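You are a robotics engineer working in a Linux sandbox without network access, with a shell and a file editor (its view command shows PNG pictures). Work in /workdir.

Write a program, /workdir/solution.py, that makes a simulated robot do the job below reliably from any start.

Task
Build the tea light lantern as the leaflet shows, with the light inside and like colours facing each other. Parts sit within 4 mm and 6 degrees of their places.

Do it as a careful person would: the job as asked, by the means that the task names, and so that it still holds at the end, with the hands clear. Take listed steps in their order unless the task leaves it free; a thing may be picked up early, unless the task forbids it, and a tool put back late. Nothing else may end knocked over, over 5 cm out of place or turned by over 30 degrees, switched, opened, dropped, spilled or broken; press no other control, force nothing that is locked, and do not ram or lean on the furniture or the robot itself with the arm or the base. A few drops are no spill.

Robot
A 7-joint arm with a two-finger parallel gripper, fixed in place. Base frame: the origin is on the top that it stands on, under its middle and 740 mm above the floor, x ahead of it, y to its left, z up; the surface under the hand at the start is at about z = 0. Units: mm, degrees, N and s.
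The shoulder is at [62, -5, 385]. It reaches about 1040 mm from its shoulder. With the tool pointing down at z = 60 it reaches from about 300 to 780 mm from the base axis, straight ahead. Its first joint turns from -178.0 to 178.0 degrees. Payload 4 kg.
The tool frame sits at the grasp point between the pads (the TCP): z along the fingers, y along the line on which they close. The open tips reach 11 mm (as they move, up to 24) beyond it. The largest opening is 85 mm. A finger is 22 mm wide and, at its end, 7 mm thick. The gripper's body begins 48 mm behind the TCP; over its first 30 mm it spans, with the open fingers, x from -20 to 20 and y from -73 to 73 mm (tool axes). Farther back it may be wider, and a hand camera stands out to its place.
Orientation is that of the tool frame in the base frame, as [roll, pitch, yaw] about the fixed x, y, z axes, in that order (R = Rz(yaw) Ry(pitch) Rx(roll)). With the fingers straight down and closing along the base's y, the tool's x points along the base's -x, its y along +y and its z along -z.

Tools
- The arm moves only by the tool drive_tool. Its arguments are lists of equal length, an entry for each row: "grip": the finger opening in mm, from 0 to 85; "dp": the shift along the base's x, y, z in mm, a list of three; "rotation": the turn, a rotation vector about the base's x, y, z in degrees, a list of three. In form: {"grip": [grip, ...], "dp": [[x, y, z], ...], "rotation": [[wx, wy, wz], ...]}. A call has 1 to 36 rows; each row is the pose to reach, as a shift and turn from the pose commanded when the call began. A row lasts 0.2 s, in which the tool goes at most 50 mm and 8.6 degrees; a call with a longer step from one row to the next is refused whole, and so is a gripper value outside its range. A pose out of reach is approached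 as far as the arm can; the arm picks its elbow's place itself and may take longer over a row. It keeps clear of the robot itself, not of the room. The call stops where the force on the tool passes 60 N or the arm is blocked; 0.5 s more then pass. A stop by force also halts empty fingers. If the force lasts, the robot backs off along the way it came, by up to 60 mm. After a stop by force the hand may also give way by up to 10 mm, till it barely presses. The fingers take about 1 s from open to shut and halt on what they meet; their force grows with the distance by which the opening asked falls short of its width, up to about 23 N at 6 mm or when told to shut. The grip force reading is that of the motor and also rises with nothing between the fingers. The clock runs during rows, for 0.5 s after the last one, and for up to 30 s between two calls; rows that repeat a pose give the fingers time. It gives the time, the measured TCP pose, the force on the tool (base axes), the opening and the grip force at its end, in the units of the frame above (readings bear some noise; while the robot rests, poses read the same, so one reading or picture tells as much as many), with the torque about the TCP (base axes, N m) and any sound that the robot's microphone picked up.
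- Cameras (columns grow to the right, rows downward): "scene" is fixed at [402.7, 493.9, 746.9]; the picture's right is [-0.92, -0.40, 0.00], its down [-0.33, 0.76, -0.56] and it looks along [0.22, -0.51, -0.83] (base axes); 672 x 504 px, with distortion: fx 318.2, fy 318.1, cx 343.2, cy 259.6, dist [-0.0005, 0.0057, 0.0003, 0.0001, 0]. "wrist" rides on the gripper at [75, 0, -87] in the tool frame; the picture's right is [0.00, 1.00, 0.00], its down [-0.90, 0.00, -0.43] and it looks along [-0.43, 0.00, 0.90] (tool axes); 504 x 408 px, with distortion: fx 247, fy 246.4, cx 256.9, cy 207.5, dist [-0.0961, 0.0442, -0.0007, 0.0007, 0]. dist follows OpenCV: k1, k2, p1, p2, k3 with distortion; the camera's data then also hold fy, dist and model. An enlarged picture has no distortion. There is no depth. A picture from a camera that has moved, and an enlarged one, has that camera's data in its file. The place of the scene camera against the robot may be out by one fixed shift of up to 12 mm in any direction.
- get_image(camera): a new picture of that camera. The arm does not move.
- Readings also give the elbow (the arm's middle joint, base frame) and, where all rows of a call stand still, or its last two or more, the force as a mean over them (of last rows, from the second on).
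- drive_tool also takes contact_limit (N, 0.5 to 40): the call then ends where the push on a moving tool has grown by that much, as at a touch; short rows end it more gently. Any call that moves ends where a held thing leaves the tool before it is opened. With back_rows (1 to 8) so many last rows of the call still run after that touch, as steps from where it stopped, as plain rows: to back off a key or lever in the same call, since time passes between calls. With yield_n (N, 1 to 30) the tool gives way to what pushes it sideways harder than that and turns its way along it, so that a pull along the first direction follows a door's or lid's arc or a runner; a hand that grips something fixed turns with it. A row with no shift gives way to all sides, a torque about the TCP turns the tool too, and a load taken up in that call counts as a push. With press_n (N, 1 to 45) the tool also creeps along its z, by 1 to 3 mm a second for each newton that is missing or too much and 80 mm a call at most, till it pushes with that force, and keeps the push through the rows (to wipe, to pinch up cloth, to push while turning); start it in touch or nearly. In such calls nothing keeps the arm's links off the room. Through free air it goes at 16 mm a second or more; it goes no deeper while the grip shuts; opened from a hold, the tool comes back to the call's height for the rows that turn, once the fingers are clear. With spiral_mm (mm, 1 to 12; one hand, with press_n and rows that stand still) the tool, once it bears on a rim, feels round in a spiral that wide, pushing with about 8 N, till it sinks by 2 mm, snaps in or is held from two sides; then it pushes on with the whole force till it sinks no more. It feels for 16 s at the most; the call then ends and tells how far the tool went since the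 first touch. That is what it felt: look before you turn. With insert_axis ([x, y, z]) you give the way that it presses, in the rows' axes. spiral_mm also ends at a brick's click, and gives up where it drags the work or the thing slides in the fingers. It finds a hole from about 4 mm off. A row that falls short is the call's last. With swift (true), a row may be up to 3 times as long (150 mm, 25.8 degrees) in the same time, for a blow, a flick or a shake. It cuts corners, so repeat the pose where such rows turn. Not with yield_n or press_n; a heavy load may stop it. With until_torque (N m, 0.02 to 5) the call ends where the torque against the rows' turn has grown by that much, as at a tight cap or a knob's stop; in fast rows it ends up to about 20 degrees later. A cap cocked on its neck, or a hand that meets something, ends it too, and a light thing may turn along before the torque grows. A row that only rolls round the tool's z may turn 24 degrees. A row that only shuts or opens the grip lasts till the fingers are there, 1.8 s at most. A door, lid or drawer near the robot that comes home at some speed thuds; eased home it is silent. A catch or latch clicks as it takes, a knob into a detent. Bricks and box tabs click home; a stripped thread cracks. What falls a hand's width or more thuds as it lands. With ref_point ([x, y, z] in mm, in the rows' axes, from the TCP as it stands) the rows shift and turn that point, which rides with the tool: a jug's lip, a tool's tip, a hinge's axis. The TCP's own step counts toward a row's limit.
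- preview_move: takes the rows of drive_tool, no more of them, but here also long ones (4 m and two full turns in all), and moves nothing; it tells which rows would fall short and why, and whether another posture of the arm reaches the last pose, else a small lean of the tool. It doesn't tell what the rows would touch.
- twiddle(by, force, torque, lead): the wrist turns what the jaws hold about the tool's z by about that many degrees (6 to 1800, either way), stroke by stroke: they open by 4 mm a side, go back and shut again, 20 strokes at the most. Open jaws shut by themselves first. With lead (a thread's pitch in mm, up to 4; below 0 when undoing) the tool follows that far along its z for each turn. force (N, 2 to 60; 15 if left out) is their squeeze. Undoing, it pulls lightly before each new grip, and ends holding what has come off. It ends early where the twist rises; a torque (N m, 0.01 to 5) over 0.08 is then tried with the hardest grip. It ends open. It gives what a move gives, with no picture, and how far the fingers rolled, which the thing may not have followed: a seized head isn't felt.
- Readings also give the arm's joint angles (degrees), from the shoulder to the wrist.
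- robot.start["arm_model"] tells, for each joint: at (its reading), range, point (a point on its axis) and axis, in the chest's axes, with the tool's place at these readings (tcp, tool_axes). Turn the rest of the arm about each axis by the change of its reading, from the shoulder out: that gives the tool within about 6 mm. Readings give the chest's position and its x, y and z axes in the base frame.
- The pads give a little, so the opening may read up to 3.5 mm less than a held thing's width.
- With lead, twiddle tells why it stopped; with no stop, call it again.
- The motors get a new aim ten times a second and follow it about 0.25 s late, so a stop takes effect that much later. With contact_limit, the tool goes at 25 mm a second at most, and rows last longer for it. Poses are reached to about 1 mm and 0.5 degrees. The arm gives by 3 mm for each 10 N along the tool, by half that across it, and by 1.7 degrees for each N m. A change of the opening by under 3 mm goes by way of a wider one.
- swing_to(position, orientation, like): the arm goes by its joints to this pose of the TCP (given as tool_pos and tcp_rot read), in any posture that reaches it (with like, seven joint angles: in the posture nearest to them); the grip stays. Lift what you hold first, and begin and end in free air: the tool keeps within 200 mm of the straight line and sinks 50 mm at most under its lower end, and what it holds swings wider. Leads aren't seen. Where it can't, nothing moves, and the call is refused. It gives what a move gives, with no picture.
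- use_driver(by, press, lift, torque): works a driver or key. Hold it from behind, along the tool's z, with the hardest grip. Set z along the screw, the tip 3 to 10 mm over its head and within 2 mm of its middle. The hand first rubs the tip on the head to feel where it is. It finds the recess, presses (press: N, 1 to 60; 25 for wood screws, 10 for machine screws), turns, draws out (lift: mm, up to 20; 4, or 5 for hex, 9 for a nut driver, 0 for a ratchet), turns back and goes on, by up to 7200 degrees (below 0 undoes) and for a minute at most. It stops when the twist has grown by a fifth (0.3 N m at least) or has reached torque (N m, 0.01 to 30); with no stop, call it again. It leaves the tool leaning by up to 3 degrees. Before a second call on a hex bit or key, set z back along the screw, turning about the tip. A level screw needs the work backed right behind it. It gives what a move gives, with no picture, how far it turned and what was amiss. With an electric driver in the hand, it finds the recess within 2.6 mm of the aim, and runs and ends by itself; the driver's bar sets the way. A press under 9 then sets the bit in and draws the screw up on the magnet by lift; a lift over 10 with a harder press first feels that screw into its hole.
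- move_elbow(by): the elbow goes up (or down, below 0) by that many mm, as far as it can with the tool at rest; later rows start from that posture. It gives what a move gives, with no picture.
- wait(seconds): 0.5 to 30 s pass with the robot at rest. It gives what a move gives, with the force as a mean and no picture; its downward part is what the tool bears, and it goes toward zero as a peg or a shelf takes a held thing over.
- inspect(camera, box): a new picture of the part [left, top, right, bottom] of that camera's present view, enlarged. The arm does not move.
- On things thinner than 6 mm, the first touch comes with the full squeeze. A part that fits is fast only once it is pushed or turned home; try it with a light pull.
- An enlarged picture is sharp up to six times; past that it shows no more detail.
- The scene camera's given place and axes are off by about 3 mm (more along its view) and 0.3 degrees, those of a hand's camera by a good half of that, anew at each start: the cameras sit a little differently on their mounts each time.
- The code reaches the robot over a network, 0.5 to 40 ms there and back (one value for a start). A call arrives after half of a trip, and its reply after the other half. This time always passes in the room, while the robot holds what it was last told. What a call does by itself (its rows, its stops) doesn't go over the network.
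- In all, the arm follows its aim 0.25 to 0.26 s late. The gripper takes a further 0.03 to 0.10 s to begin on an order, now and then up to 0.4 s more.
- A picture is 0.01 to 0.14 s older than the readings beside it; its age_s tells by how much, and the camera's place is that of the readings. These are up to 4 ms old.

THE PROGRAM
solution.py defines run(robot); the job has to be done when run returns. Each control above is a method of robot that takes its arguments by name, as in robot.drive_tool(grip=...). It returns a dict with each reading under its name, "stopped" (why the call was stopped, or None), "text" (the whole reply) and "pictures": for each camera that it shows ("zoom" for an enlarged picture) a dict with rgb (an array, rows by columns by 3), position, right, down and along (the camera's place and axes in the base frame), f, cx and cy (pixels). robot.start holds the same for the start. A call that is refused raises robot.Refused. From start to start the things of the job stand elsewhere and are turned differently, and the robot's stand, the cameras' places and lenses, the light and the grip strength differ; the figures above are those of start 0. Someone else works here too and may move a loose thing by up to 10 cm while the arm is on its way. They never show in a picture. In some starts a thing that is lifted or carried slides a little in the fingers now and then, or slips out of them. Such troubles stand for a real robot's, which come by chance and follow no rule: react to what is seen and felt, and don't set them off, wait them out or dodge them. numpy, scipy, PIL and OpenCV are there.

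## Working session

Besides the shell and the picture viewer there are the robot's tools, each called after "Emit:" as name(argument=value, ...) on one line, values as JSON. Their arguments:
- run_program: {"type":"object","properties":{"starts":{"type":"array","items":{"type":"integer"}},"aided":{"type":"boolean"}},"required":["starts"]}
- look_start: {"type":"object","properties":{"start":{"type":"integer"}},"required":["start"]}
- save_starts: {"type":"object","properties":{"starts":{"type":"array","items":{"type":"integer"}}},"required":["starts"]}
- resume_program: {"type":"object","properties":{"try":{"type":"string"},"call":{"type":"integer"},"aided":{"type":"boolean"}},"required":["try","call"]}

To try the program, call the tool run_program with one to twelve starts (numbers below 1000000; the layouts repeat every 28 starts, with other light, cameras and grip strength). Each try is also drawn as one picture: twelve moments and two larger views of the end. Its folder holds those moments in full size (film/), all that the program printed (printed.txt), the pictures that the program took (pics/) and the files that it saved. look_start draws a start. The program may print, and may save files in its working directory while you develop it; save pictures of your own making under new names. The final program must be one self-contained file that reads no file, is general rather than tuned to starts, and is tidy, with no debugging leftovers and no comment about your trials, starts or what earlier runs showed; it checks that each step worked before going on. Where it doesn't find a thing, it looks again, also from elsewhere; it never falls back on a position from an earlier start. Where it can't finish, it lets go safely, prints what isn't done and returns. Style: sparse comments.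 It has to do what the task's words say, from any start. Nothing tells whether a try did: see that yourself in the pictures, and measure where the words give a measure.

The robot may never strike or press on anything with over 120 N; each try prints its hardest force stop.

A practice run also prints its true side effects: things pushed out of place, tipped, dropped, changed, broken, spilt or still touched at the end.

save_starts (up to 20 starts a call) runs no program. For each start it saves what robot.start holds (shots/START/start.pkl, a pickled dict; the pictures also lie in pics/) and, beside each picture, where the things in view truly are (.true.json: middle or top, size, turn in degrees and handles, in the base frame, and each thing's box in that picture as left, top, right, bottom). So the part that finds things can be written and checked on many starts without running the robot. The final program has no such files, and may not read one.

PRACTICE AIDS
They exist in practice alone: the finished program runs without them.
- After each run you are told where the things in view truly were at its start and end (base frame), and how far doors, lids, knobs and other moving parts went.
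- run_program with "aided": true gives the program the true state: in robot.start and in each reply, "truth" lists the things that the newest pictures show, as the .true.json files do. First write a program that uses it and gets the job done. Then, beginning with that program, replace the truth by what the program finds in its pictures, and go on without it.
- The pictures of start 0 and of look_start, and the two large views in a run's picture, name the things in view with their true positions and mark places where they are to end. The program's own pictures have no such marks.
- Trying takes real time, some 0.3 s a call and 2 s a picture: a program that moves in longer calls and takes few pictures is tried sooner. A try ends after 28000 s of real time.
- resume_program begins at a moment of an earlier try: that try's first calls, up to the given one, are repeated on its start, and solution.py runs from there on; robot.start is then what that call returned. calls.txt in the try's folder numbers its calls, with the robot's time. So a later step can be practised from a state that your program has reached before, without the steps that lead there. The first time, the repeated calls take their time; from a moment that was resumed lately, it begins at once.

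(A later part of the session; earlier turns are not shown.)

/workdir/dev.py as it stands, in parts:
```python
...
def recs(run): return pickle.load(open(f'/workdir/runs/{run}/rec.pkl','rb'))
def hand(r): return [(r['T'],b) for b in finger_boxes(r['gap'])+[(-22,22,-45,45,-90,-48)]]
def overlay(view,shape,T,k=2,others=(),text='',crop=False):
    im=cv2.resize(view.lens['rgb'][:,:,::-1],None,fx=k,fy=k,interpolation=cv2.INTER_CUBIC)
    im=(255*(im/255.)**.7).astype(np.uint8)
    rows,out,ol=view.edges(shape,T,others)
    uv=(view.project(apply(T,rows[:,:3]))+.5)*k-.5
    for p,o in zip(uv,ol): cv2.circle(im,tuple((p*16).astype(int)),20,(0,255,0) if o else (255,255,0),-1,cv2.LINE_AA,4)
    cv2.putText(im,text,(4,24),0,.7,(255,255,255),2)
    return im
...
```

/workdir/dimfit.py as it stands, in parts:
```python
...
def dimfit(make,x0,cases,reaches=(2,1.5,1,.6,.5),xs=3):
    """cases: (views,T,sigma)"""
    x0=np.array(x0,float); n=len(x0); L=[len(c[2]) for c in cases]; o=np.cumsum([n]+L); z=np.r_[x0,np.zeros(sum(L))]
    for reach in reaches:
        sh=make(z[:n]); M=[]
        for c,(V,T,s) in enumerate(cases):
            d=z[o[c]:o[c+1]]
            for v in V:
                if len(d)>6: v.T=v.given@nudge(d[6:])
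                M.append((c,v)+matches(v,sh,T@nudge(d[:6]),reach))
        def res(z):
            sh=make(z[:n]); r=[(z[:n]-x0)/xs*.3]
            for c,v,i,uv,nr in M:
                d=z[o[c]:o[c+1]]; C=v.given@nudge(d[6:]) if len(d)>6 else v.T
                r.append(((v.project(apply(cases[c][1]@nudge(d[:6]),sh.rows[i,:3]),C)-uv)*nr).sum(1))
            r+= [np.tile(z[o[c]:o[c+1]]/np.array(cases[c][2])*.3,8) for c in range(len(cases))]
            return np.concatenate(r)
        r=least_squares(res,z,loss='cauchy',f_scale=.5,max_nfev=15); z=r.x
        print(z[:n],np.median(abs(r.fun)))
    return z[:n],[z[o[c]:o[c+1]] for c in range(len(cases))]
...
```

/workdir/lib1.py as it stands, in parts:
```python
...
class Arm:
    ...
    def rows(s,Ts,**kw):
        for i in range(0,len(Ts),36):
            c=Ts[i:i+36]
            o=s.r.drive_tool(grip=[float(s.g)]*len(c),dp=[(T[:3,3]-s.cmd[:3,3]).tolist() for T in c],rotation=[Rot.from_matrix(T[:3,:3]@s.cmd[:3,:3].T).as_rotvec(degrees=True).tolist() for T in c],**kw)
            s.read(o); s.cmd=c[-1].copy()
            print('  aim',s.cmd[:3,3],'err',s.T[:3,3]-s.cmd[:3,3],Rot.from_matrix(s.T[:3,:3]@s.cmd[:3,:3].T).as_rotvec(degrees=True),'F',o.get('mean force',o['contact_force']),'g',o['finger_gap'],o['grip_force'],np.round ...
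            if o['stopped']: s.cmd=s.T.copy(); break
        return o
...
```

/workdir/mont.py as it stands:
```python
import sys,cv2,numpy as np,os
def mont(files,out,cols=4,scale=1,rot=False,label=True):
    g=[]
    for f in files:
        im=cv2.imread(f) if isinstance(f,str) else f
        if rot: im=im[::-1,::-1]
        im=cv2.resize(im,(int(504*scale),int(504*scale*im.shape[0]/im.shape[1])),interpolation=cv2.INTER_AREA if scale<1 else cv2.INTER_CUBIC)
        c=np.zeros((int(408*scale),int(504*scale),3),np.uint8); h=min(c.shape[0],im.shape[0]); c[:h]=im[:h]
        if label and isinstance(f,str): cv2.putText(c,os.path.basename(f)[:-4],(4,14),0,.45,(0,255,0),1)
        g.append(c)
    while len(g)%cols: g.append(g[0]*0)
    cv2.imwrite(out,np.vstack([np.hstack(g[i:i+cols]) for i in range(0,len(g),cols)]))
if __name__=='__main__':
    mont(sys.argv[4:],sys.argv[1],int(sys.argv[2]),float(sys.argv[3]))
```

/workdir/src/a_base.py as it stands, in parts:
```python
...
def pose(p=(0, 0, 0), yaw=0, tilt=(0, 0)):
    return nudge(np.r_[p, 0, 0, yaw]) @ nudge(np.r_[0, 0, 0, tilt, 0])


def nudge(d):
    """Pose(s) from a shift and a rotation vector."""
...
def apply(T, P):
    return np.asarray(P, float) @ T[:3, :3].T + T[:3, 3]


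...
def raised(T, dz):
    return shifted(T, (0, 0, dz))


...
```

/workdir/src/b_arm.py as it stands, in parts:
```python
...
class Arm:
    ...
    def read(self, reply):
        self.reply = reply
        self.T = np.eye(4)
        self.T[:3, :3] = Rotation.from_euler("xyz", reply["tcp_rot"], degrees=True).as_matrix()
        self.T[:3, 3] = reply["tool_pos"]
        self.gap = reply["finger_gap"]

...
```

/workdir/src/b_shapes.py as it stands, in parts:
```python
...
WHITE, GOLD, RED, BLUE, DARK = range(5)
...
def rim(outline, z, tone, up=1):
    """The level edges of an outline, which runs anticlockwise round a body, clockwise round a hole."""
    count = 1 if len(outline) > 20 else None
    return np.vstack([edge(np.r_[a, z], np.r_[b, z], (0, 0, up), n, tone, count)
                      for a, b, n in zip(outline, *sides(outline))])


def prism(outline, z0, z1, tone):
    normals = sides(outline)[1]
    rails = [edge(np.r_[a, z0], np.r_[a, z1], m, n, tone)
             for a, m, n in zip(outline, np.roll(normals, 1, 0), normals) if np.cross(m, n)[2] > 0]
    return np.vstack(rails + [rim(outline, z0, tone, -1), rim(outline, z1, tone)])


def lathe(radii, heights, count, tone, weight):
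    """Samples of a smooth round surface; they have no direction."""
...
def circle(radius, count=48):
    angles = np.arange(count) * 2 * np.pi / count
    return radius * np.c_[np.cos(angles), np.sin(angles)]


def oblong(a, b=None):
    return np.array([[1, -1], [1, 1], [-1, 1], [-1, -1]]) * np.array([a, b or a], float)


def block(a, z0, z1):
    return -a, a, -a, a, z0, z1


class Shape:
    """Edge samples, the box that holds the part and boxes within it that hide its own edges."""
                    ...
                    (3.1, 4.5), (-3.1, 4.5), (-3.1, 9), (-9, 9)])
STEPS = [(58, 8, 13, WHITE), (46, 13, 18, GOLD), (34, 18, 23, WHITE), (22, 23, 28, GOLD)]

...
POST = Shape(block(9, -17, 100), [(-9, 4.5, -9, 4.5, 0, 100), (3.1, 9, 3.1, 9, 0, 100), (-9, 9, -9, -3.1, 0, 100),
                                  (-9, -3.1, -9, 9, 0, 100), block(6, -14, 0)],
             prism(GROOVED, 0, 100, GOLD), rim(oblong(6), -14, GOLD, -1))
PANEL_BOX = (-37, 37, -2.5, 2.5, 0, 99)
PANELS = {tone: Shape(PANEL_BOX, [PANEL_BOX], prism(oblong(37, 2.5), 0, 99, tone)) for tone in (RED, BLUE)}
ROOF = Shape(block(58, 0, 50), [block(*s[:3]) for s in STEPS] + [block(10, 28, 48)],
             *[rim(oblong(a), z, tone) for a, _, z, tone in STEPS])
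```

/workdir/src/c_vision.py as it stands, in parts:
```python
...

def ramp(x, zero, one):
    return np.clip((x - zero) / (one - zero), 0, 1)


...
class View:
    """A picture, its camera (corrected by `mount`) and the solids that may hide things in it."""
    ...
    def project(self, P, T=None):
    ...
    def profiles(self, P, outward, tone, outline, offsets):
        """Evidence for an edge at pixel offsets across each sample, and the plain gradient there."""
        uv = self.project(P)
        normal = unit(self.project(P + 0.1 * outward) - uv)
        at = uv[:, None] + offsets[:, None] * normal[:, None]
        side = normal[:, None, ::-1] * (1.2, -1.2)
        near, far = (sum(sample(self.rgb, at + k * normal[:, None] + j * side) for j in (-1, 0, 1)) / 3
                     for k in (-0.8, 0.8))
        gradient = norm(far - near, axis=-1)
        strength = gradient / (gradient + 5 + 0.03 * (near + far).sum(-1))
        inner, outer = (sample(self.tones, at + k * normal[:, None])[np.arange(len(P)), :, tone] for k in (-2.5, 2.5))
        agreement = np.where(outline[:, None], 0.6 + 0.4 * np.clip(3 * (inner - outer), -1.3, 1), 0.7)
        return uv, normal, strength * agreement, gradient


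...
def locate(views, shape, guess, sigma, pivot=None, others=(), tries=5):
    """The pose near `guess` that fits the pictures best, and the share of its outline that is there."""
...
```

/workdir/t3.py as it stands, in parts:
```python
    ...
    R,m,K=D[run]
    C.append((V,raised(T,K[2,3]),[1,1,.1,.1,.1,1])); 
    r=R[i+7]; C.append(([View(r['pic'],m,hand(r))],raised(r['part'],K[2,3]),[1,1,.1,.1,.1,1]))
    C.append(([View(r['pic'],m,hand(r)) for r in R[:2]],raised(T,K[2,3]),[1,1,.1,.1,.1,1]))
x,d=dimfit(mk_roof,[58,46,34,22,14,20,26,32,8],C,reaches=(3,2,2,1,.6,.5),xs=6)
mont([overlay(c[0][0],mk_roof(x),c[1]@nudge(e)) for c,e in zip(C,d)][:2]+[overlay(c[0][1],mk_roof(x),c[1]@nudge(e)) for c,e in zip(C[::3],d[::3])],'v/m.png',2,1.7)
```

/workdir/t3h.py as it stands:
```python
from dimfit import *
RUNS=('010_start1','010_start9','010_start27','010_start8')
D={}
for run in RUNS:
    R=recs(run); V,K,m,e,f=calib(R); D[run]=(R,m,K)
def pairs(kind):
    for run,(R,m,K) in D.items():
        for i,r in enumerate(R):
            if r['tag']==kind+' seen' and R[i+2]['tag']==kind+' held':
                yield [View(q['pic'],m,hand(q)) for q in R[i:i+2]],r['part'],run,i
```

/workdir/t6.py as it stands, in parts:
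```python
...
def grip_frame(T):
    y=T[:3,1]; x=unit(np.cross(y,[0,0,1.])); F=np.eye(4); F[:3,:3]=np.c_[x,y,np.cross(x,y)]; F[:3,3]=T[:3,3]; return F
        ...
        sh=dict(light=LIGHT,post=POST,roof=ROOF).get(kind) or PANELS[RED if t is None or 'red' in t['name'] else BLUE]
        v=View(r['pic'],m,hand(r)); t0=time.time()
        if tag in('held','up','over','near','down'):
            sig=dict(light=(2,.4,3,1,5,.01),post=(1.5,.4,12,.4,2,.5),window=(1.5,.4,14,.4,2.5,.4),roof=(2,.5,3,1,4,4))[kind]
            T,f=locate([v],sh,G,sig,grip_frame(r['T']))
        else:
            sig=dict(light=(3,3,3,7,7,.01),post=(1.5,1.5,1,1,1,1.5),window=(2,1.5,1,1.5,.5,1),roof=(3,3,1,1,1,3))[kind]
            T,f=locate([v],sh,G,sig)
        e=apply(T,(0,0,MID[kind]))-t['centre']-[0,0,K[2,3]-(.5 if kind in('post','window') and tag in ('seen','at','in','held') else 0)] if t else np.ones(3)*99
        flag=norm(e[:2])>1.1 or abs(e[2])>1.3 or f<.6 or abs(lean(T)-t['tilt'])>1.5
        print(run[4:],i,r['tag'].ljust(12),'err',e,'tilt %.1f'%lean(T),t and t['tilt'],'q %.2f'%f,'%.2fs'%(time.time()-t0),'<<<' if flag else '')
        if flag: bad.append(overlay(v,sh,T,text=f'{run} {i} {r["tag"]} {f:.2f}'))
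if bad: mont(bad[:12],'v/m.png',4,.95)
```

View /workdir/v/m.png

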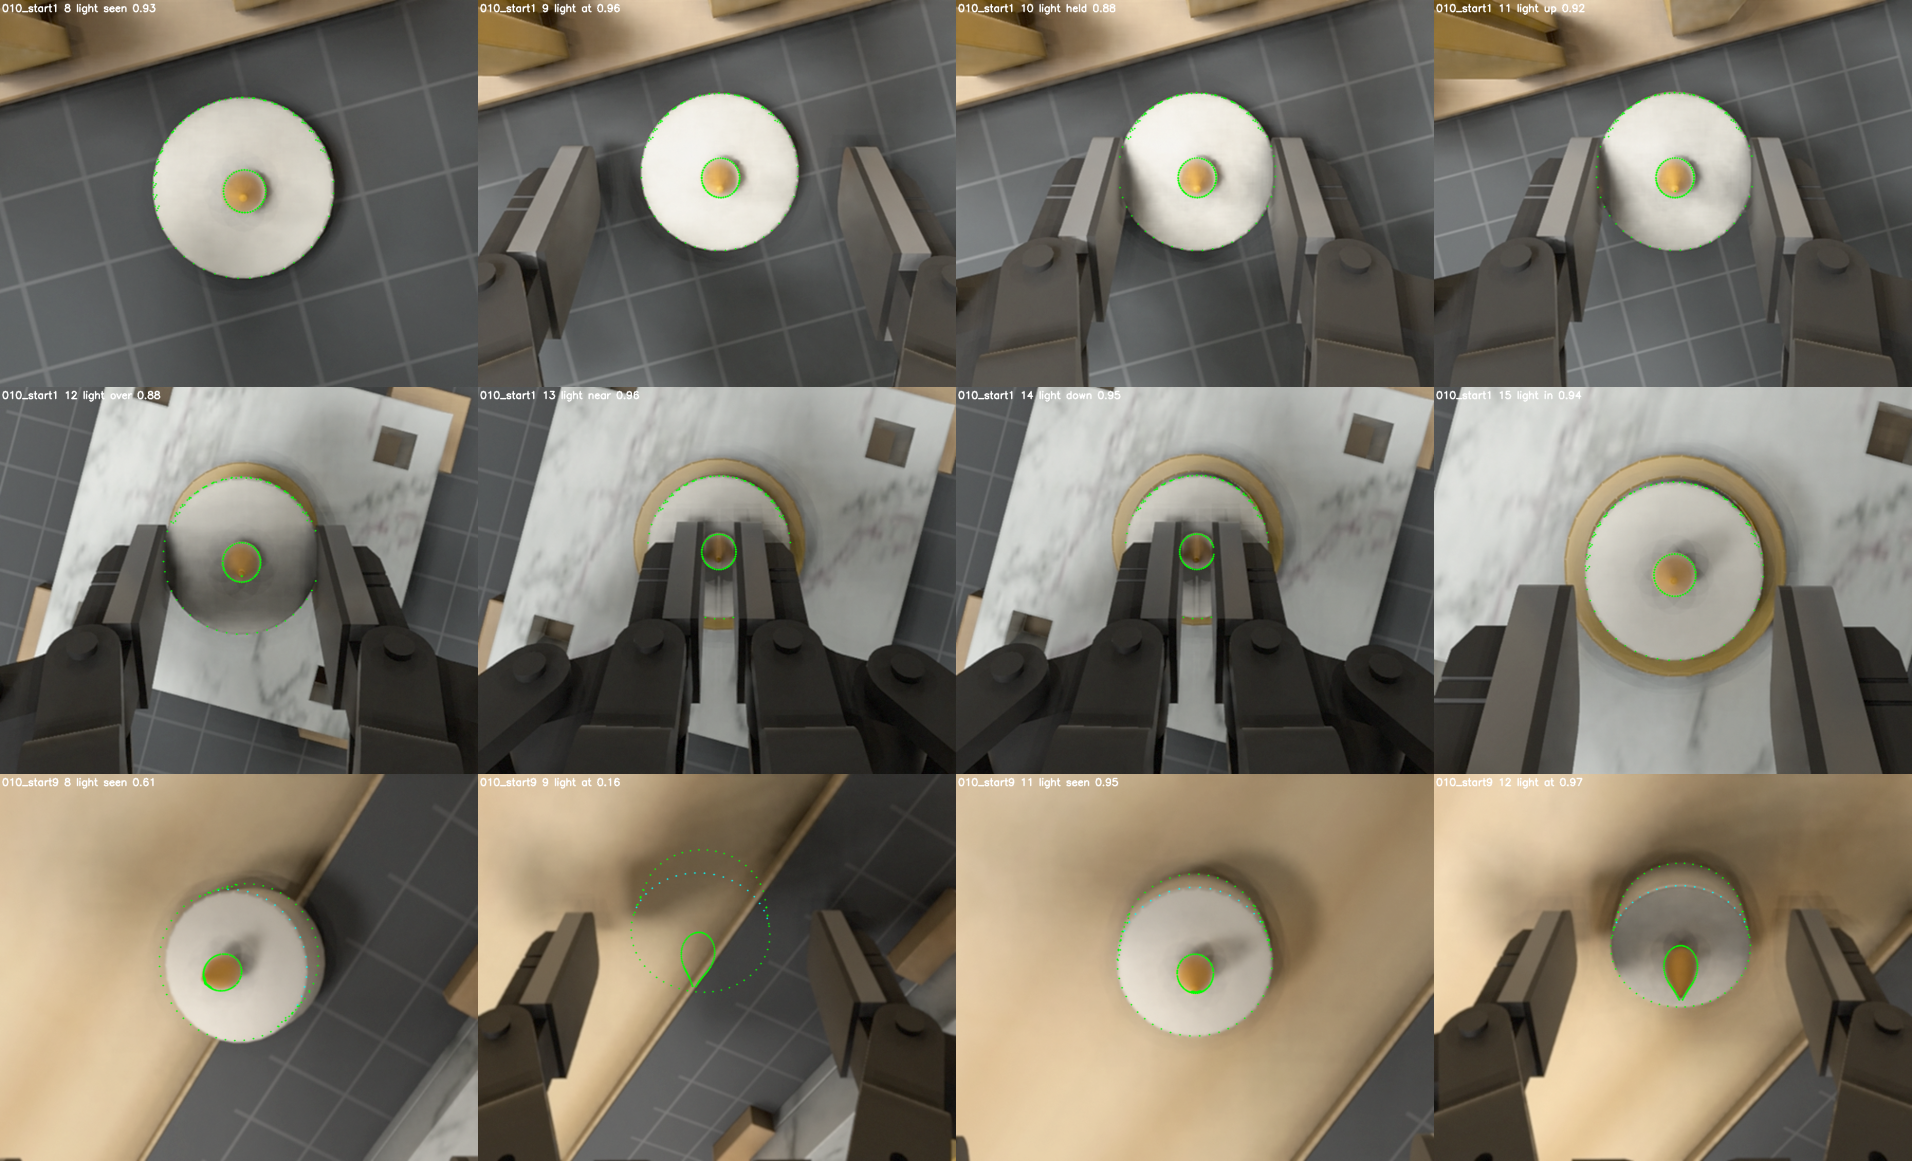

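```bash
cd /workdir; grep -A14 "# light held" runs/010_start1/printed.txt | cut -c1-250; python3 - <<'E'
s=open('dimfit.py').read()
s=s.replace("r.append(((v.project(apply(cases[c][1]@nudge(d[:6]),sh.rows[i,:3]),C)-uv)*nr).sum(1))","e=((v.project(apply(cases[c][1]@nudge(d[:6]),sh.rows[i,:3]),C)-uv)*nr).sum(1); r.append(np.sign(e)*.5*np.sqrt(np.log1p((e/.5)**2)))")
s=s.replace("loss='cauchy',f_scale=.5,max_nfev=15","max_nfev=12")
open('dimfit.py','w').write(s)
E
sed -i 's/\[58,46,34,22,14,20,26,32,8\]/[58,46,34,22,13,18,23,28,8]/; s/reaches=(3,2,2,1,.6,.5)/reaches=(1,.6,.5)/; s/\[1,1,.1,.1,.1,1\]/[1,1,.02,.1,.1,1]/g' t3.py; python3 t3.py
cat > t4.py <<'E'
from t3h import *
zs=[20,23,26,30,33,36,38]
def mk(x):
    return Shape(block(19, 0, 38), [block(13, 0, 17),block(2.2,16,30)], rim(circle(x[0]), x[3], WHITE, -1), rim(circle(x[1]), x[2], WHITE),
              lathe((x[0],x[0]),(3,17),3, WHITE,.3), lathe(x[4:],zs,18, GOLD,.1))
C=[]
for V,T,run,i in pairs('light'):
    R,m,K=D[run]; T=T.copy(); T[2,3]=K[2,3]+(8 if T[2,3]>4 else 0)
    C.append((V,T,[1,1,.02,.02,.02,.01]))
    r=R[i+7]; C.append(([View(r['pic'],m,hand(r))],raised(r['part'],K[2,3]),[1,1,.02,.02,.02,.01]))
x,d=dimfit(mk,[19,19,18,2,2.4,3.9,4.3,3.6,2.5,1.4,.4],C,reaches=(1.5,1,.6,.5),xs=2); print(np.array(d))
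E
python3 t4.py
```

```text
# light held 57.7 gap 37.8 [0. 0. 0.] (-100.0, 0)
  59.4 [761.32 160.87  85.42] err [-0.52  0.43 -1.22] F [0.7, -0.2, 0.0] g 37.8 37.8 [ -1.  71. -10.  50. -18.  53.  83.] el [457.8, -9.8, 519.7]  []
# light up 59.4 gap 37.8 [-0.4  0.5  0.3] (-100.0, 0)
  63.1 [492.12 125.58 115.42] err [-1.22  0.22  0.08] F [0.3, 0.0, 0.1] g 37.8 38.1 [-16.  48. -37. 129. -48. -22.  74.] el [356.6, -88.3, 669.2]  []
  elbow [356.6, -88.3, 669.2] [331.2, 14.4, 705.3] [326.9   50.89 706.32] dt 3.1999999999999957 [1.2 0.  0.2] [-0.02  0.22  0.28] [  4.  41.  -8. 130.  14. -14.   6.] None
  68.0 [540.73 182.65  95.5 ] err [0.57 0.85 1.1 ] F [-0.2, -0.1, 0.5] g 37.8 37.9 [ 25.  45.   4. 119.  -7.  -9.  -2.] el [335.5, 126.1, 679.2]  []
# light over 68.0 gap 37.8 [ 1.42  0.2  -0.1 ] (-158.0, 0)
  69.2 [540.15 181.88  73.4 ] err [-0.05  0.92  0.3 ] F [-0.5, 0.8, 0.1] g 35.1 1.6 [ 25.  49.   3. 119.  -6. -12.  -2.] el [350.2, 129.3, 663.0]  []
  70.1 [540.55 181.84  73.89] err [0.25 0.96 3.61] F [-1.8, -0.9, 6.4] g 8.7 39.0 [ 25.  48.   3. 119.  -6. -12.  -2.] el [349.2, 125.1, 663.4]  []
  71.0 [540.5  181.72  72.08] err [0.4  0.98 5.32] F [-3.4, -1.4, 9.6] g 8.7 39.1 [ 25.  48.   3. 119.  -6. -12.  -2.] el [349.2, 129.8, 664.6]  []
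  71.9 [540.4  181.68  70.34] err [0.5  1.02 7.06] F [-4.0, -1.6, 13.7] g 8.7 38.8 [ 25.  48.   3. 119.  -6. -12.  -2.] el [349.2, 129.8, 664.6]  []
  72.9 [540.32 181.67  68.62] err [0.58 1.03 8.78] F [-4.2, -1.4, 15.0] g 8.7 39.0 [ 25.  48.   3. 119.  -6. -13.  -2.] el [350.0, 126.1, 665.8]  []
  73.8 [540.22 181.66  66.89] err [ 0.78  1.14 10.51] F [-5.2, -1.2, 19.0] g 8.7 38.6 [ 25.  48.   3. 119.  -6. -13.  -2.] el [346.5, 125.3, 666.6]  []
  74.7 [540.   181.55  65.13] err [ 1.1   1.25 12.27] F [-7.0, -1.5, 23.1] g 8.7 39.2 [ 25.  48.   3. 119.  -6. -13.  -2.] el [346.5, 125.3, 666.6]  []
# light near 74.7 gap 8.7 [  1.56   0.85 -12.95] (-158.0, 0)
[58.3  46.09 34.2  22.14 12.74 17.68 23.04 27.95 11.9 ] 0.15138740518316046
[58.38 46.12 34.24 22.16 12.58 17.56 22.92 27.88 12.47] 0.15374101809879023
[58.37 46.11 34.22 22.16 12.6  17.6  22.95 27.9  12.47] 0.15813430935469194
[19.03 19.03 18.    2.07  2.73  3.88  4.23  3.39  2.46  1.25  0.42] 0.38254605881446146
[19.07 19.03 17.98  2.23  2.48  3.92  4.19  3.41  2.47  1.33  0.6 ] 0.3281118312248162
[19.06 19.03 18.01  2.28  2.59  3.87  4.09  3.43  2.47  1.34  0.62] 0.3035017699573701
[19.07 19.03 17.97  2.24  2.38  3.86  3.99  3.43  2.45  1.33  0.59] 0.2843421926020883
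[[-0.11 -0.23 -0.   -0.   -0.    0.  ]
 [-0.2   0.64 -0.   -0.   -0.   -0.  ]
 [ 0.91  0.08 -0.   -0.   -0.    0.  ]
 [ 1.53  0.41  0.   -0.    0.   -0.  ]
 [-0.15  0.28  0.   -0.   -0.    0.  ]
 [-0.68  0.72  0.   -0.    0.   -0.  ]
 [ 0.04  0.14  0.    0.   -0.   -0.  ]
 [-1.33 -0.03 -0.   -0.   -0.   -0.  ]]
```

```bash
cd /workdir; python3 - <<'E'
s=open('src/b_shapes.py').read()
a=s.index('LIGHT = '); b=s.index('POST = ')
s=s[:a]+'''LIGHT = Shape(block(19, 0, 38), [block(13, 0, 18), block(2.2, 18, 32)],
              rim(circle(19), 2.2, WHITE, -1), rim(circle(19), 18, WHITE), lathe((19, 19), (4, 16), 2, WHITE, 0.2),
              lathe((2.5, 3.9, 4.1, 3.4, 2.45, 1.3, 0.5), (20, 23, 26, 30, 33, 36, 38), 16, GOLD, 0.1))
'''+s[b:]
s=s.replace("STEPS = [(58, 8, 13, WHITE), (46, 13, 18, GOLD), (34, 18, 23, WHITE), (22, 23, 28, GOLD)]","STEPS = [(58 - 12 * k, 8.6 + 5 * k, 13.6 + 5 * k, (WHITE, GOLD)[k % 2]) for k in range(4)]")
open('src/b_shapes.py','w').write(s)
E
python3 t6.py post window | grep -c . ; python3 t6.py post window | grep -v "post.*s $"
```

```text
202
start1 17 post at      err [-0.22 -0.07 -0.35] tilt 0.1 0 q 0.56 0.30s <<<
start1 18 post held    err [-0.14  0.05 -0.36] tilt 0.3 0 q 0.53 0.34s <<<
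start1 21 post near    err [-0.21 -1.14  0.21] tilt 1.4 1 q 0.84 0.33s <<<
start1 49 window seen  err [ 0.09 -0.5  -0.44] tilt 0.3 0 q 0.82 0.24s 
start1 50 window at    err [ 0.23 -0.47  0.54] tilt 0.3 0 q 0.79 0.22s 
start1 51 window held  err [ 0.29 -2.45  3.24] tilt 3.4 0 q 0.92 0.22s <<<
start1 52 window up    err [-0.11 -0.9  -1.15] tilt 0.3 0 q 0.98 0.23s 
start1 53 window over  err [-0.15  0.29  7.1 ] tilt 0.5 1 q 0.93 0.22s <<<
start9 20 post at      err [-0.79 -0.43 -0.52] tilt 0.1 0 q 0.50 0.31s <<<
start9 21 post held    err [-0.52 -0.24 -0.64] tilt 0.4 0 q 0.49 0.32s <<<
start9 22 post up      err [-1.76 -0.34 -1.41] tilt 0.5 0 q 0.72 0.33s <<<
start9 25 post down    err [ 0.14  0.   -1.33] tilt 0.4 0 q 0.88 0.32s <<<
start9 27 post seen    err [-0.88 -0.74  0.45] tilt 0.6 0 q 0.95 0.33s <<<
start9 30 post up      err [-1.17 -0.08 -0.49] tilt 0.2 0 q 0.77 0.32s <<<
start9 43 post seen    err [-0.64 -1.19  0.04] tilt 0.3 0 q 0.80 0.34s <<<
start9 49 post down    err [-1.1  -0.11 -1.49] tilt 0.6 0 q 0.81 0.32s <<<
start9 52 window seen  err [ 0.26 -0.64 -0.52] tilt 0.3 0 q 0.78 0.24s 
start9 53 window at    err [-0.1  -0.45  0.45] tilt 0.2 0 q 0.79 0.21s 
start9 54 window held  err [ 0.3  -1.97  4.07] tilt 3.8 0 q 0.89 0.21s <<<
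start9 55 window up    err [-0.02 -0.29  1.93] tilt 0.5 0 q 1.00 0.22s <<<
start9 56 window over  err [-1.5  -0.2  -0.85] tilt 1.6 1 q 0.94 0.22s <<<
start9 57 window near  err [-1.09  0.11  0.71] tilt 1.1 0 q 0.95 0.22s 
start9 58 window down  err [0.14 0.14 1.54] tilt 0.3 0 q 0.29 0.21s <<<
start9 59 window in    err [-0.43  0.44  1.77] tilt 0.6 0 q 0.50 0.22s <<<
start9 60 window seen  err [ 0.33 -1.02 -1.46] tilt 0.7 0 q 0.77 0.22s <<<
start9 61 window at    err [-0.08 -0.74  0.37] tilt 0.2 0 q 0.73 0.21s 
start9 62 window held  err [-0.17 -2.27  5.01] tilt 3.3 0 q 0.87 0.21s <<<
start9 63 window up    err [ 0.21 -0.67  2.83] tilt 0.6 0 q 1.00 0.21s <<<
start9 64 window over  err [-0.61  0.19  1.93] tilt 1.1 0 q 0.98 0.23s <<<
start9 65 window near  err [-0.5  -0.76  2.  ] tilt 0.9 0 q 0.98 0.21s <<<
start9 66 window down  err [-0.03 -0.64  1.76] tilt 0.8 1 q 0.38 0.22s <<<
start9 67 window in    err [-0.24  0.04  1.91] tilt 0.5 0 q 0.48 0.24s <<<
start9 68 window seen  err [-0.19 -0.51 -0.05] tilt 0.3 0 q 0.76 0.23s 
start9 69 window at    err [ 0.02 -1.02  0.48] tilt 0.3 0 q 0.75 0.22s 
start9 70 window held  err [0.58 1.4  1.57] tilt 1.6 0 q 0.87 0.21s <<<
start9 71 window up    err [ 0.48 -0.14  2.7 ] tilt 0.6 0 q 1.00 0.21s <<<
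start9 72 window over  err [-0.65 -0.45  2.45] tilt 1.7 1 q 1.00 0.21s <<<
start9 73 window near  err [ 0.17 -0.89  2.46] tilt 1.0 0 q 1.00 0.26s <<<
start9 74 window down  err [-0.1   0.84  2.07] tilt 0.8 0 q 0.34 0.24s <<<
start9 75 window in    err [0.47 0.39 0.76] tilt 0.4 0 q 0.49 0.26s <<<
start9 76 window seen  err [-0.23 -0.31 -0.01] tilt 0.3 0 q 0.77 0.25s 
start9 77 window at    err [-0.05 -0.72  0.3 ] tilt 0.2 0 q 0.78 0.22s 
start9 78 window held  err [0.07 1.32 0.88] tilt 1.6 0 q 0.89 0.20s <<<
start9 79 window up    err [-0.18 -0.75  1.97] tilt 0.7 0 q 1.00 0.22s <<<
start9 80 window over  err [-0.34 -1.11  1.8 ] tilt 1.9 1 q 1.00 0.22s <<<
start9 81 window near  err [ 0.29 -1.24  1.49] tilt 0.7 0 q 1.00 0.25s <<<
start9 82 window down  err [-0.68  0.56  1.2 ] tilt 0.3 0 q 0.34 0.23s <<<
start9 83 window in    err [-0.67 -0.48 -0.35] tilt 0.3 0 q 0.50 0.24s <<<
start27 17 post at      err [-0.17  0.15 -0.46] tilt 0.1 0 q 0.56 0.34s <<<
start27 18 post held    err [ 0.06 -0.03  0.16] tilt 0.5 1 q 0.47 0.34s <<<
start27 20 post over    err [ 0.36  1.17 -0.01] tilt 0.6 1 q 0.95 0.28s <<<
start27 27 post up      err [ 1.22 -0.34 -0.2 ] tilt 1.1 0 q 0.76 0.27s <<<
start27 37 post near    err [-0.45  1.12 -0.09] tilt 0.7 0 q 0.93 0.35s <<<
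start27 44 post over    err [1.3  0.13 0.47] tilt 1.4 1 q 0.79 0.35s <<<
start27 49 window seen  err [ 0.53 -0.75 -1.26] tilt 0.6 0 q 0.78 0.24s 
start27 50 window at    err [0.08 0.29 0.31] tilt 0.1 0 q 0.75 0.22s 
start27 51 window held  err [ 0.27 -2.03  2.99] tilt 3.1 0 q 0.87 0.22s <<<
start27 52 window up    err [-0.73  1.71 26.91] tilt 0.1 3 q 0.68 0.19s <<<
start27 53 window over  err [ 1.14 -0.68 53.15] tilt 2.7 3 q 0.51 0.21s <<<
start8 17 post at      err [-0.14  0.48 -0.24] tilt 0.3 0 q 0.54 0.38s <<<
start8 18 post held    err [-0.1   0.23 -0.07] tilt 0.3 0 q 0.46 0.38s <<<
start8 20 post over    err [ 1.43 -0.37 -0.58] tilt 0.2 0 q 0.94 0.34s <<<
start8 25 post at      err [ 0.07  0.14 -0.28] tilt 0.4 0 q 0.53 0.37s <<<
start8 26 post held    err [ 0.05  0.5  -0.56] tilt 0.3 0 q 0.46 0.37s <<<
start8 36 post over    err [-1.13 -0.11 -0.62] tilt 0.3 0 q 0.91 0.34s <<<
start8 38 post down    err [-1.09 -0.8  -1.48] tilt 0.9 0 q 0.91 0.32s <<<
start8 45 post near    err [ 0.26 -1.07  0.1 ] tilt 0.9 1 q 0.88 0.34s <<<
start8 49 window seen  err [-1.02 -0.28 -1.27] tilt 0.6 0 q 0.80 0.29s 
start8 50 window at    err [-0.24 -0.44  0.43] tilt 0.1 0 q 0.75 0.24s 
start8 51 window held  err [-2.21 -0.4   4.77] tilt 3.0 0 q 0.91 0.23s <<<
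start8 52 window up    err [-0.76  0.    3.2 ] tilt 0.1 0 q 0.98 0.23s <<<
start8 53 window over  err [-0.3   0.71  2.61] tilt 0.1 1 q 0.99 0.23s <<<
start8 54 window near  err [-0.42  0.32  2.78] tilt 0.1 1 q 0.96 0.23s <<<
start8 55 window down  err [0.23 0.08 1.44] tilt 0.4 0 q 0.34 0.23s <<<
start8 56 window in    err [0.6  0.17 1.87] tilt 0.7 0 q 0.50 0.26s <<<
start8 57 window seen  err [-1.06 -0.35 -1.44] tilt 0.7 0 q 0.80 0.26s <<<
start8 58 window at    err [-0.74 -0.42  0.49] tilt 0.3 0 q 0.78 0.23s 
start8 59 window held  err [-1.31 -0.45 11.12] tilt 2.2 0 q 0.92 0.26s <<<
start8 60 window up    err [-0.15  0.14  2.12] tilt 0.5 0 q 1.00 0.23s <<<
start8 61 window over  err [-0.45  0.51  1.11] tilt 0.7 0 q 1.00 0.23s 
start8 62 window near  err [-0.32  0.63  1.34] tilt 0.8 0 q 1.00 0.22s <<<
start8 63 window down  err [-0.41  0.2   2.02] tilt 0.5 0 q 0.32 0.22s <<<
start8 64 window in    err [-0.17  0.45  1.69] tilt 0.6 0 q 0.49 0.25s <<<
start8 65 window seen  err [-0.78 -0.01 -1.47] tilt 0.8 0 q 0.75 0.25s <<<
start8 66 window at    err [-0.32 -0.56  0.47] tilt 0.2 0 q 0.76 0.22s 
start8 67 window held  err [-0.63 -0.55 16.4 ] tilt 1.0 0 q 0.95 0.22s <<<
start8 68 window up    err [-0.9  -0.07  2.83] tilt 0.2 0 q 1.00 0.25s <<<
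start8 69 window over  err [-0.76 -0.52  2.76] tilt 0.3 0 q 0.99 0.21s <<<
start8 70 window near  err [-0.56 -0.6   3.48] tilt 0.4 0 q 0.99 0.20s <<<
start8 71 window down  err [0.38 0.14 0.76] tilt 1.0 0 q 0.32 0.20s <<<
start8 72 window in    err [-0.52 -0.1   0.44] tilt 0.1 0 q 0.50 0.23s <<<
start8 73 window seen  err [ 0.4  -0.22  0.16] tilt 0.2 0 q 0.81 0.23s 
start8 74 window at    err [-0.37 -0.46  0.43] tilt 0.1 0 q 0.89 0.21s 
start8 75 window held  err [-3.24  0.1   5.73] tilt 5.2 0 q 0.94 0.21s <<<
start8 76 window up    err [-0.11 -0.4   2.3 ] tilt 1.0 0 q 1.00 0.21s <<<
start8 77 window over  err [-1.04  0.15  2.13] tilt 1.3 0 q 1.00 0.21s <<<
start8 78 window near  err [-0.99 -0.28  2.89] tilt 1.4 0 q 1.00 0.21s <<<
start8 79 window down  err [-0.41 -1.03  3.19] tilt 1.1 0 q 0.34 0.21s <<<
start8 80 window in    err [-0.33 -0.35  0.01] tilt 0.3 0 q 0.50 0.24s <<<
```

View /workdir/v/m.png

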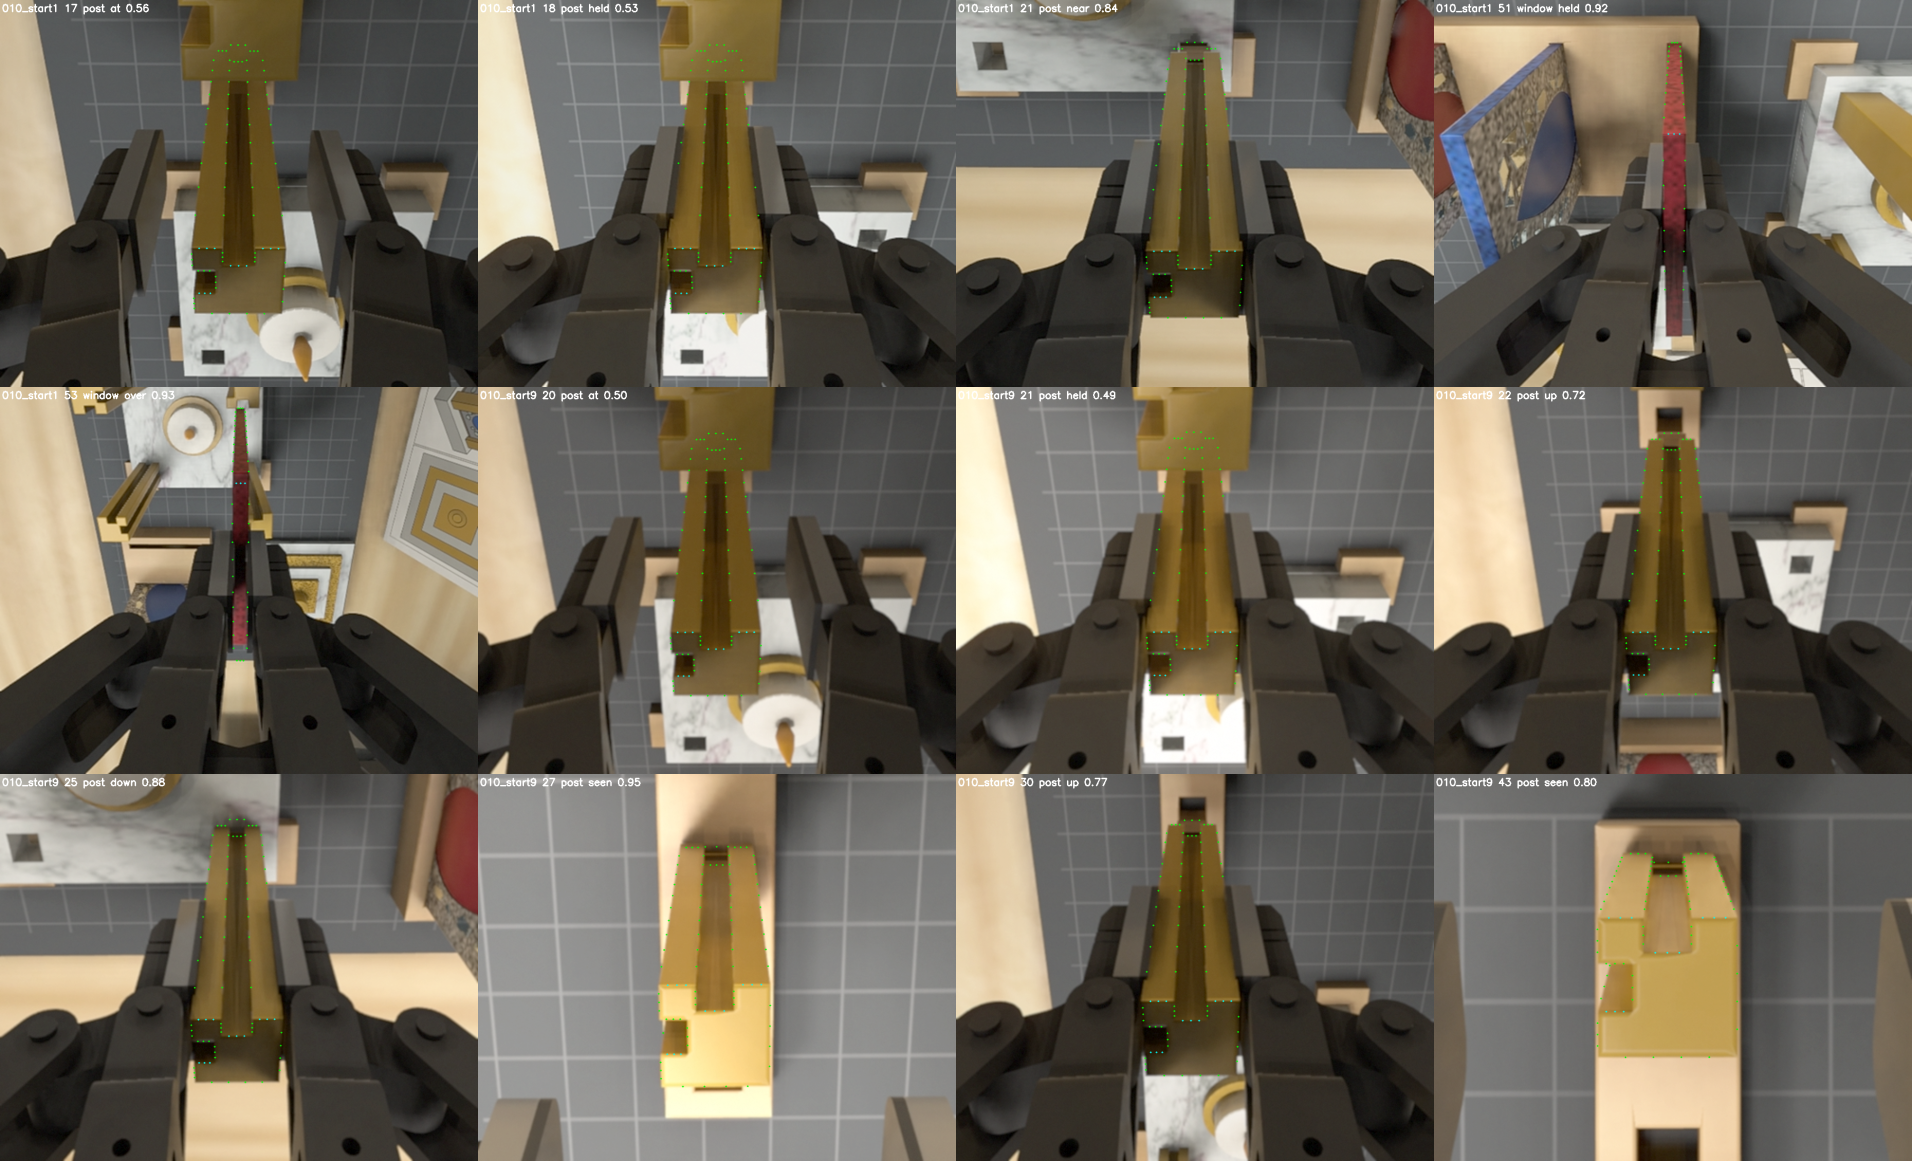

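```bash
cd /workdir; python3 - <<'E'
s=open('src/b_shapes.py').read()
s=s.replace('''PANELS = {tone: Shape(PANEL_BOX, [PANEL_BOX], prism(oblong(37, 2.5), 0, 99, tone)) for tone in (RED, BLUE)}
''','''PANELS = {tone: Shape(PANEL_BOX, [PANEL_BOX], prism(oblong(37, 2.5), 0, 99, tone)) for tone in (RED, BLUE)}
for panel in PANELS.values():
    panel.rows[abs(panel.rows[:, 4]) > 0.5, 13] *= 2.5  # seen edge-on, only the short edges place it
''')
open('src/b_shapes.py','w').write(s)
s=open('src/c_vision.py').read()
s=s.replace('''        agreement = np.where(outline[:, None], 0.6 + 0.4 * np.clip(3 * (inner - outer), -1.3, 1), 0.7)
''','''        trust = TRUST[tone][:, None]
        agreement = np.where(outline[:, None], 1 - trust + trust * np.clip(3 * (inner - outer), -1, 1), 0.7).clip(0.05)
''')
s=s.replace('''def ramp(''','''TRUST = np.array([0.4, 0.4, 0.8, 0.7])


def ramp(''',1)
open('src/c_vision.py','w').write(s)
s=open('dev.py').read()
s=s.replace("(-22,22,-45,45,-90,-48)","(-20,10,-45,45,-90,-52)")
open('dev.py','w').write(s)
s=open('t6.py').read()
s=s.replace("        v=View(r['pic'],m,hand(r)); t0=time.time()\n","""        v=View(r['pic'],m,hand(r)); t0=time.time(); K0=raised(R[0]['K'],K[2,3])
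        O=[(K0,(108,302,14,46,0,27.5)),(K0,(-288,-112,-12,82,0,24)),(K0,block(58,0,31.5))]+[(pose(np.array(q['centre'])-[0,0,41.5],q['yaw']),b) for q in r['truth'] if 'post' in q['name'] and q is not t for b in POST.boxes]
""").replace("grip_frame(r['T']))","grip_frame(r['T']),O)").replace("locate([v],sh,G,sig)","locate([v],sh,G,sig,None,O)").replace("overlay(v,sh,T,","overlay(v,sh,T,others=O,")
s=s.replace("flag=norm(e[:2])>1.1 or abs(e[2])>1.3","flag=norm(e[:2])>1.3 or abs(e[2])>1.6")
open('t6.py','w').write(s)
E
python3 t6.py > v/t6.txt;  grep "<<<" v/t6.txt; grep -E "window (up|over|near)" v/t6.txt | head -30
```

```text
start1 8 light seen   err [ 0.06 -0.23  0.48] tilt 2.6 0 q 0.90 1.35s <<<
start1 13 light near   err [-0.12 -0.43  2.45] tilt 1.0 0 q 0.92 0.78s <<<
start1 14 light down   err [-0.1  -0.52  3.11] tilt 1.5 0 q 0.91 0.85s <<<
start1 15 light in     err [-0.58  0.57 -0.06] tilt 1.7 0 q 0.96 0.97s <<<
start1 52 window up    err [-0.13  0.57  0.2 ] tilt 1.6 0 q 0.94 0.31s <<<
start1 53 window over  err [-1.88  0.21 -1.69] tilt 0.4 1 q 0.94 0.31s <<<
start9 9 light at     err [-61.22 -45.05   4.37] tilt 5.0 0 q 0.15 0.83s <<<
start9 22 post up      err [-1.75 -0.34 -1.38] tilt 0.5 0 q 0.72 0.34s <<<
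start9 43 post seen    err [-0.63 -1.19  0.06] tilt 0.3 0 q 0.83 0.43s <<<
start9 55 window up    err [-0.01 -1.49 -1.37] tilt 0.2 0 q 1.00 0.27s <<<
start9 56 window over  err [-1.75 -0.22 -1.56] tilt 1.5 1 q 0.97 0.21s <<<
start9 57 window near  err [-1.81  0.1  -1.41] tilt 0.8 0 q 0.96 0.21s <<<
start9 59 window in    err [-0.41  0.44  1.92] tilt 0.6 0 q 1.00 0.23s <<<
start9 60 window seen  err [ 0.01 -1.12 -1.98] tilt 0.9 0 q 0.94 0.29s <<<
start9 63 window up    err [ 0.22 -1.96 -0.68] tilt 0.1 0 q 0.99 0.27s <<<
start9 64 window over  err [-1.91  0.16 -1.71] tilt 0.5 0 q 0.96 0.22s <<<
start9 65 window near  err [-1.76 -0.77 -1.51] tilt 0.4 0 q 0.89 0.26s <<<
start9 67 window in    err [-0.23  0.05  2.14] tilt 0.6 0 q 0.98 0.19s <<<
start9 68 window seen  err [-0.08 -1.5  -1.38] tilt 0.7 0 q 0.86 0.25s <<<
start9 70 window held  err [0.54 1.03 0.99] tilt 1.6 0 q 0.88 0.27s <<<
start9 71 window up    err [ 0.44 -1.43 -0.8 ] tilt 0.1 0 q 0.99 0.28s <<<
start9 72 window over  err [-0.69 -2.13 -1.98] tilt 0.9 1 q 0.91 0.27s <<<
start9 73 window near  err [ 0.17 -2.28 -1.32] tilt 0.4 0 q 0.92 0.25s <<<
start9 74 window down  err [-0.15  1.34  0.43] tilt 0.6 0 q 1.00 0.23s <<<
start9 79 window up    err [-0.14 -1.89 -1.13] tilt 0.2 0 q 1.00 0.27s <<<
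start9 80 window over  err [-0.33 -2.51 -1.85] tilt 1.2 1 q 0.92 0.27s <<<
start9 81 window near  err [ 0.28 -2.37 -1.63] tilt 0.1 0 q 0.93 0.34s <<<
start9 82 window down  err [-0.7   1.2  -0.13] tilt 0.8 0 q 1.00 0.25s <<<
start27 44 post over    err [1.3  0.13 0.47] tilt 1.4 1 q 0.80 0.42s <<<
start27 52 window up    err [-0.76  3.88 48.07] tilt 3.1 3 q 0.50 0.26s <<<
start27 53 window over  err [ 0.96 -0.58 45.96] tilt 0.4 3 q 0.43 0.26s <<<
start8 20 post over    err [ 1.43 -0.37 -0.58] tilt 0.2 0 q 0.94 0.26s <<<
start8 38 post down    err [-1.09 -0.8  -1.48] tilt 0.9 0 q 0.95 0.39s <<<
start8 51 window held  err [ 1.09 -0.27  0.73] tilt 1.6 0 q 0.96 0.30s <<<
start8 52 window up    err [-2.19  0.   -0.72] tilt 0.6 0 q 0.97 0.31s <<<
start8 53 window over  err [-0.27  1.88 -0.79] tilt 0.4 1 q 0.98 0.31s <<<
start8 54 window near  err [-0.41  1.58 -0.74] tilt 0.6 1 q 0.98 0.31s <<<
start8 56 window in    err [0.55 0.15 2.08] tilt 0.7 0 q 1.00 0.26s <<<
start8 57 window seen  err [-1.08 -0.34 -1.68] tilt 0.8 0 q 0.95 0.30s <<<
start8 60 window up    err [-1.45  0.16 -1.45] tilt 0.3 0 q 0.91 0.30s <<<
start8 61 window over  err [-0.49  1.52 -1.67] tilt 0.2 0 q 0.98 0.31s <<<
start8 62 window near  err [-0.27  1.73 -1.71] tilt 0.3 0 q 0.97 0.31s <<<
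start8 64 window in    err [-0.19  0.42  1.92] tilt 0.6 0 q 0.98 0.26s <<<
start8 65 window seen  err [-0.86 -0.04 -1.83] tilt 0.8 0 q 0.84 0.30s <<<
start8 68 window up    err [-2.42 -0.05 -1.36] tilt 0.6 0 q 0.98 0.31s <<<
start8 69 window over  err [-2.13 -0.43 -1.01] tilt 0.4 0 q 0.94 0.31s <<<
start8 70 window near  err [-2.22 -0.53 -1.1 ] tilt 0.4 0 q 0.94 0.31s <<<
start8 72 window in    err [ 0.48 -0.11  1.99] tilt 0.5 0 q 1.00 0.26s <<<
start8 76 window up    err [-1.9  -0.39 -1.04] tilt 0.1 0 q 1.00 0.32s <<<
start8 77 window over  err [-2.83  0.15 -1.17] tilt 0.3 0 q 1.00 0.32s <<<
start8 78 window near  err [-3.04 -0.27 -0.9 ] tilt 0.3 0 q 1.00 0.32s <<<
start1 52 window up    err [-0.13  0.57  0.2 ] tilt 1.6 0 q 0.94 0.31s <<<
start1 53 window over  err [-1.88  0.21 -1.69] tilt 0.4 1 q 0.94 0.31s <<<
start9 55 window up    err [-0.01 -1.49 -1.37] tilt 0.2 0 q 1.00 0.27s <<<
start9 56 window over  err [-1.75 -0.22 -1.56] tilt 1.5 1 q 0.97 0.21s <<<
start9 57 window near  err [-1.81  0.1  -1.41] tilt 0.8 0 q 0.96 0.21s <<<
start9 63 window up    err [ 0.22 -1.96 -0.68] tilt 0.1 0 q 0.99 0.27s <<<
start9 64 window over  err [-1.91  0.16 -1.71] tilt 0.5 0 q 0.96 0.22s <<<
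start9 65 window near  err [-1.76 -0.77 -1.51] tilt 0.4 0 q 0.89 0.26s <<<
start9 71 window up    err [ 0.44 -1.43 -0.8 ] tilt 0.1 0 q 0.99 0.28s <<<
start9 72 window over  err [-0.69 -2.13 -1.98] tilt 0.9 1 q 0.91 0.27s <<<
start9 73 window near  err [ 0.17 -2.28 -1.32] tilt 0.4 0 q 0.92 0.25s <<<
start9 79 window up    err [-0.14 -1.89 -1.13] tilt 0.2 0 q 1.00 0.27s <<<
start9 80 window over  err [-0.33 -2.51 -1.85] tilt 1.2 1 q 0.92 0.27s <<<
start9 81 window near  err [ 0.28 -2.37 -1.63] tilt 0.1 0 q 0.93 0.34s <<<
start27 52 window up    err [-0.76  3.88 48.07] tilt 3.1 3 q 0.50 0.26s <<<
start27 53 window over  err [ 0.96 -0.58 45.96] tilt 0.4 3 q 0.43 0.26s <<<
start8 52 window up    err [-2.19  0.   -0.72] tilt 0.6 0 q 0.97 0.31s <<<
start8 53 window over  err [-0.27  1.88 -0.79] tilt 0.4 1 q 0.98 0.31s <<<
start8 54 window near  err [-0.41  1.58 -0.74] tilt 0.6 1 q 0.98 0.31s <<<
start8 60 window up    err [-1.45  0.16 -1.45] tilt 0.3 0 q 0.91 0.30s <<<
start8 61 window over  err [-0.49  1.52 -1.67] tilt 0.2 0 q 0.98 0.31s <<<
start8 62 window near  err [-0.27  1.73 -1.71] tilt 0.3 0 q 0.97 0.31s <<<
start8 68 window up    err [-2.42 -0.05 -1.36] tilt 0.6 0 q 0.98 0.31s <<<
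start8 69 window over  err [-2.13 -0.43 -1.01] tilt 0.4 0 q 0.94 0.31s <<<
start8 70 window near  err [-2.22 -0.53 -1.1 ] tilt 0.4 0 q 0.94 0.31s <<<
start8 76 window up    err [-1.9  -0.39 -1.04] tilt 0.1 0 q 1.00 0.32s <<<
start8 77 window over  err [-2.83  0.15 -1.17] tilt 0.3 0 q 1.00 0.32s <<<
start8 78 window near  err [-3.04 -0.27 -0.9 ] tilt 0.3 0 q 1.00 0.32s <<<
```

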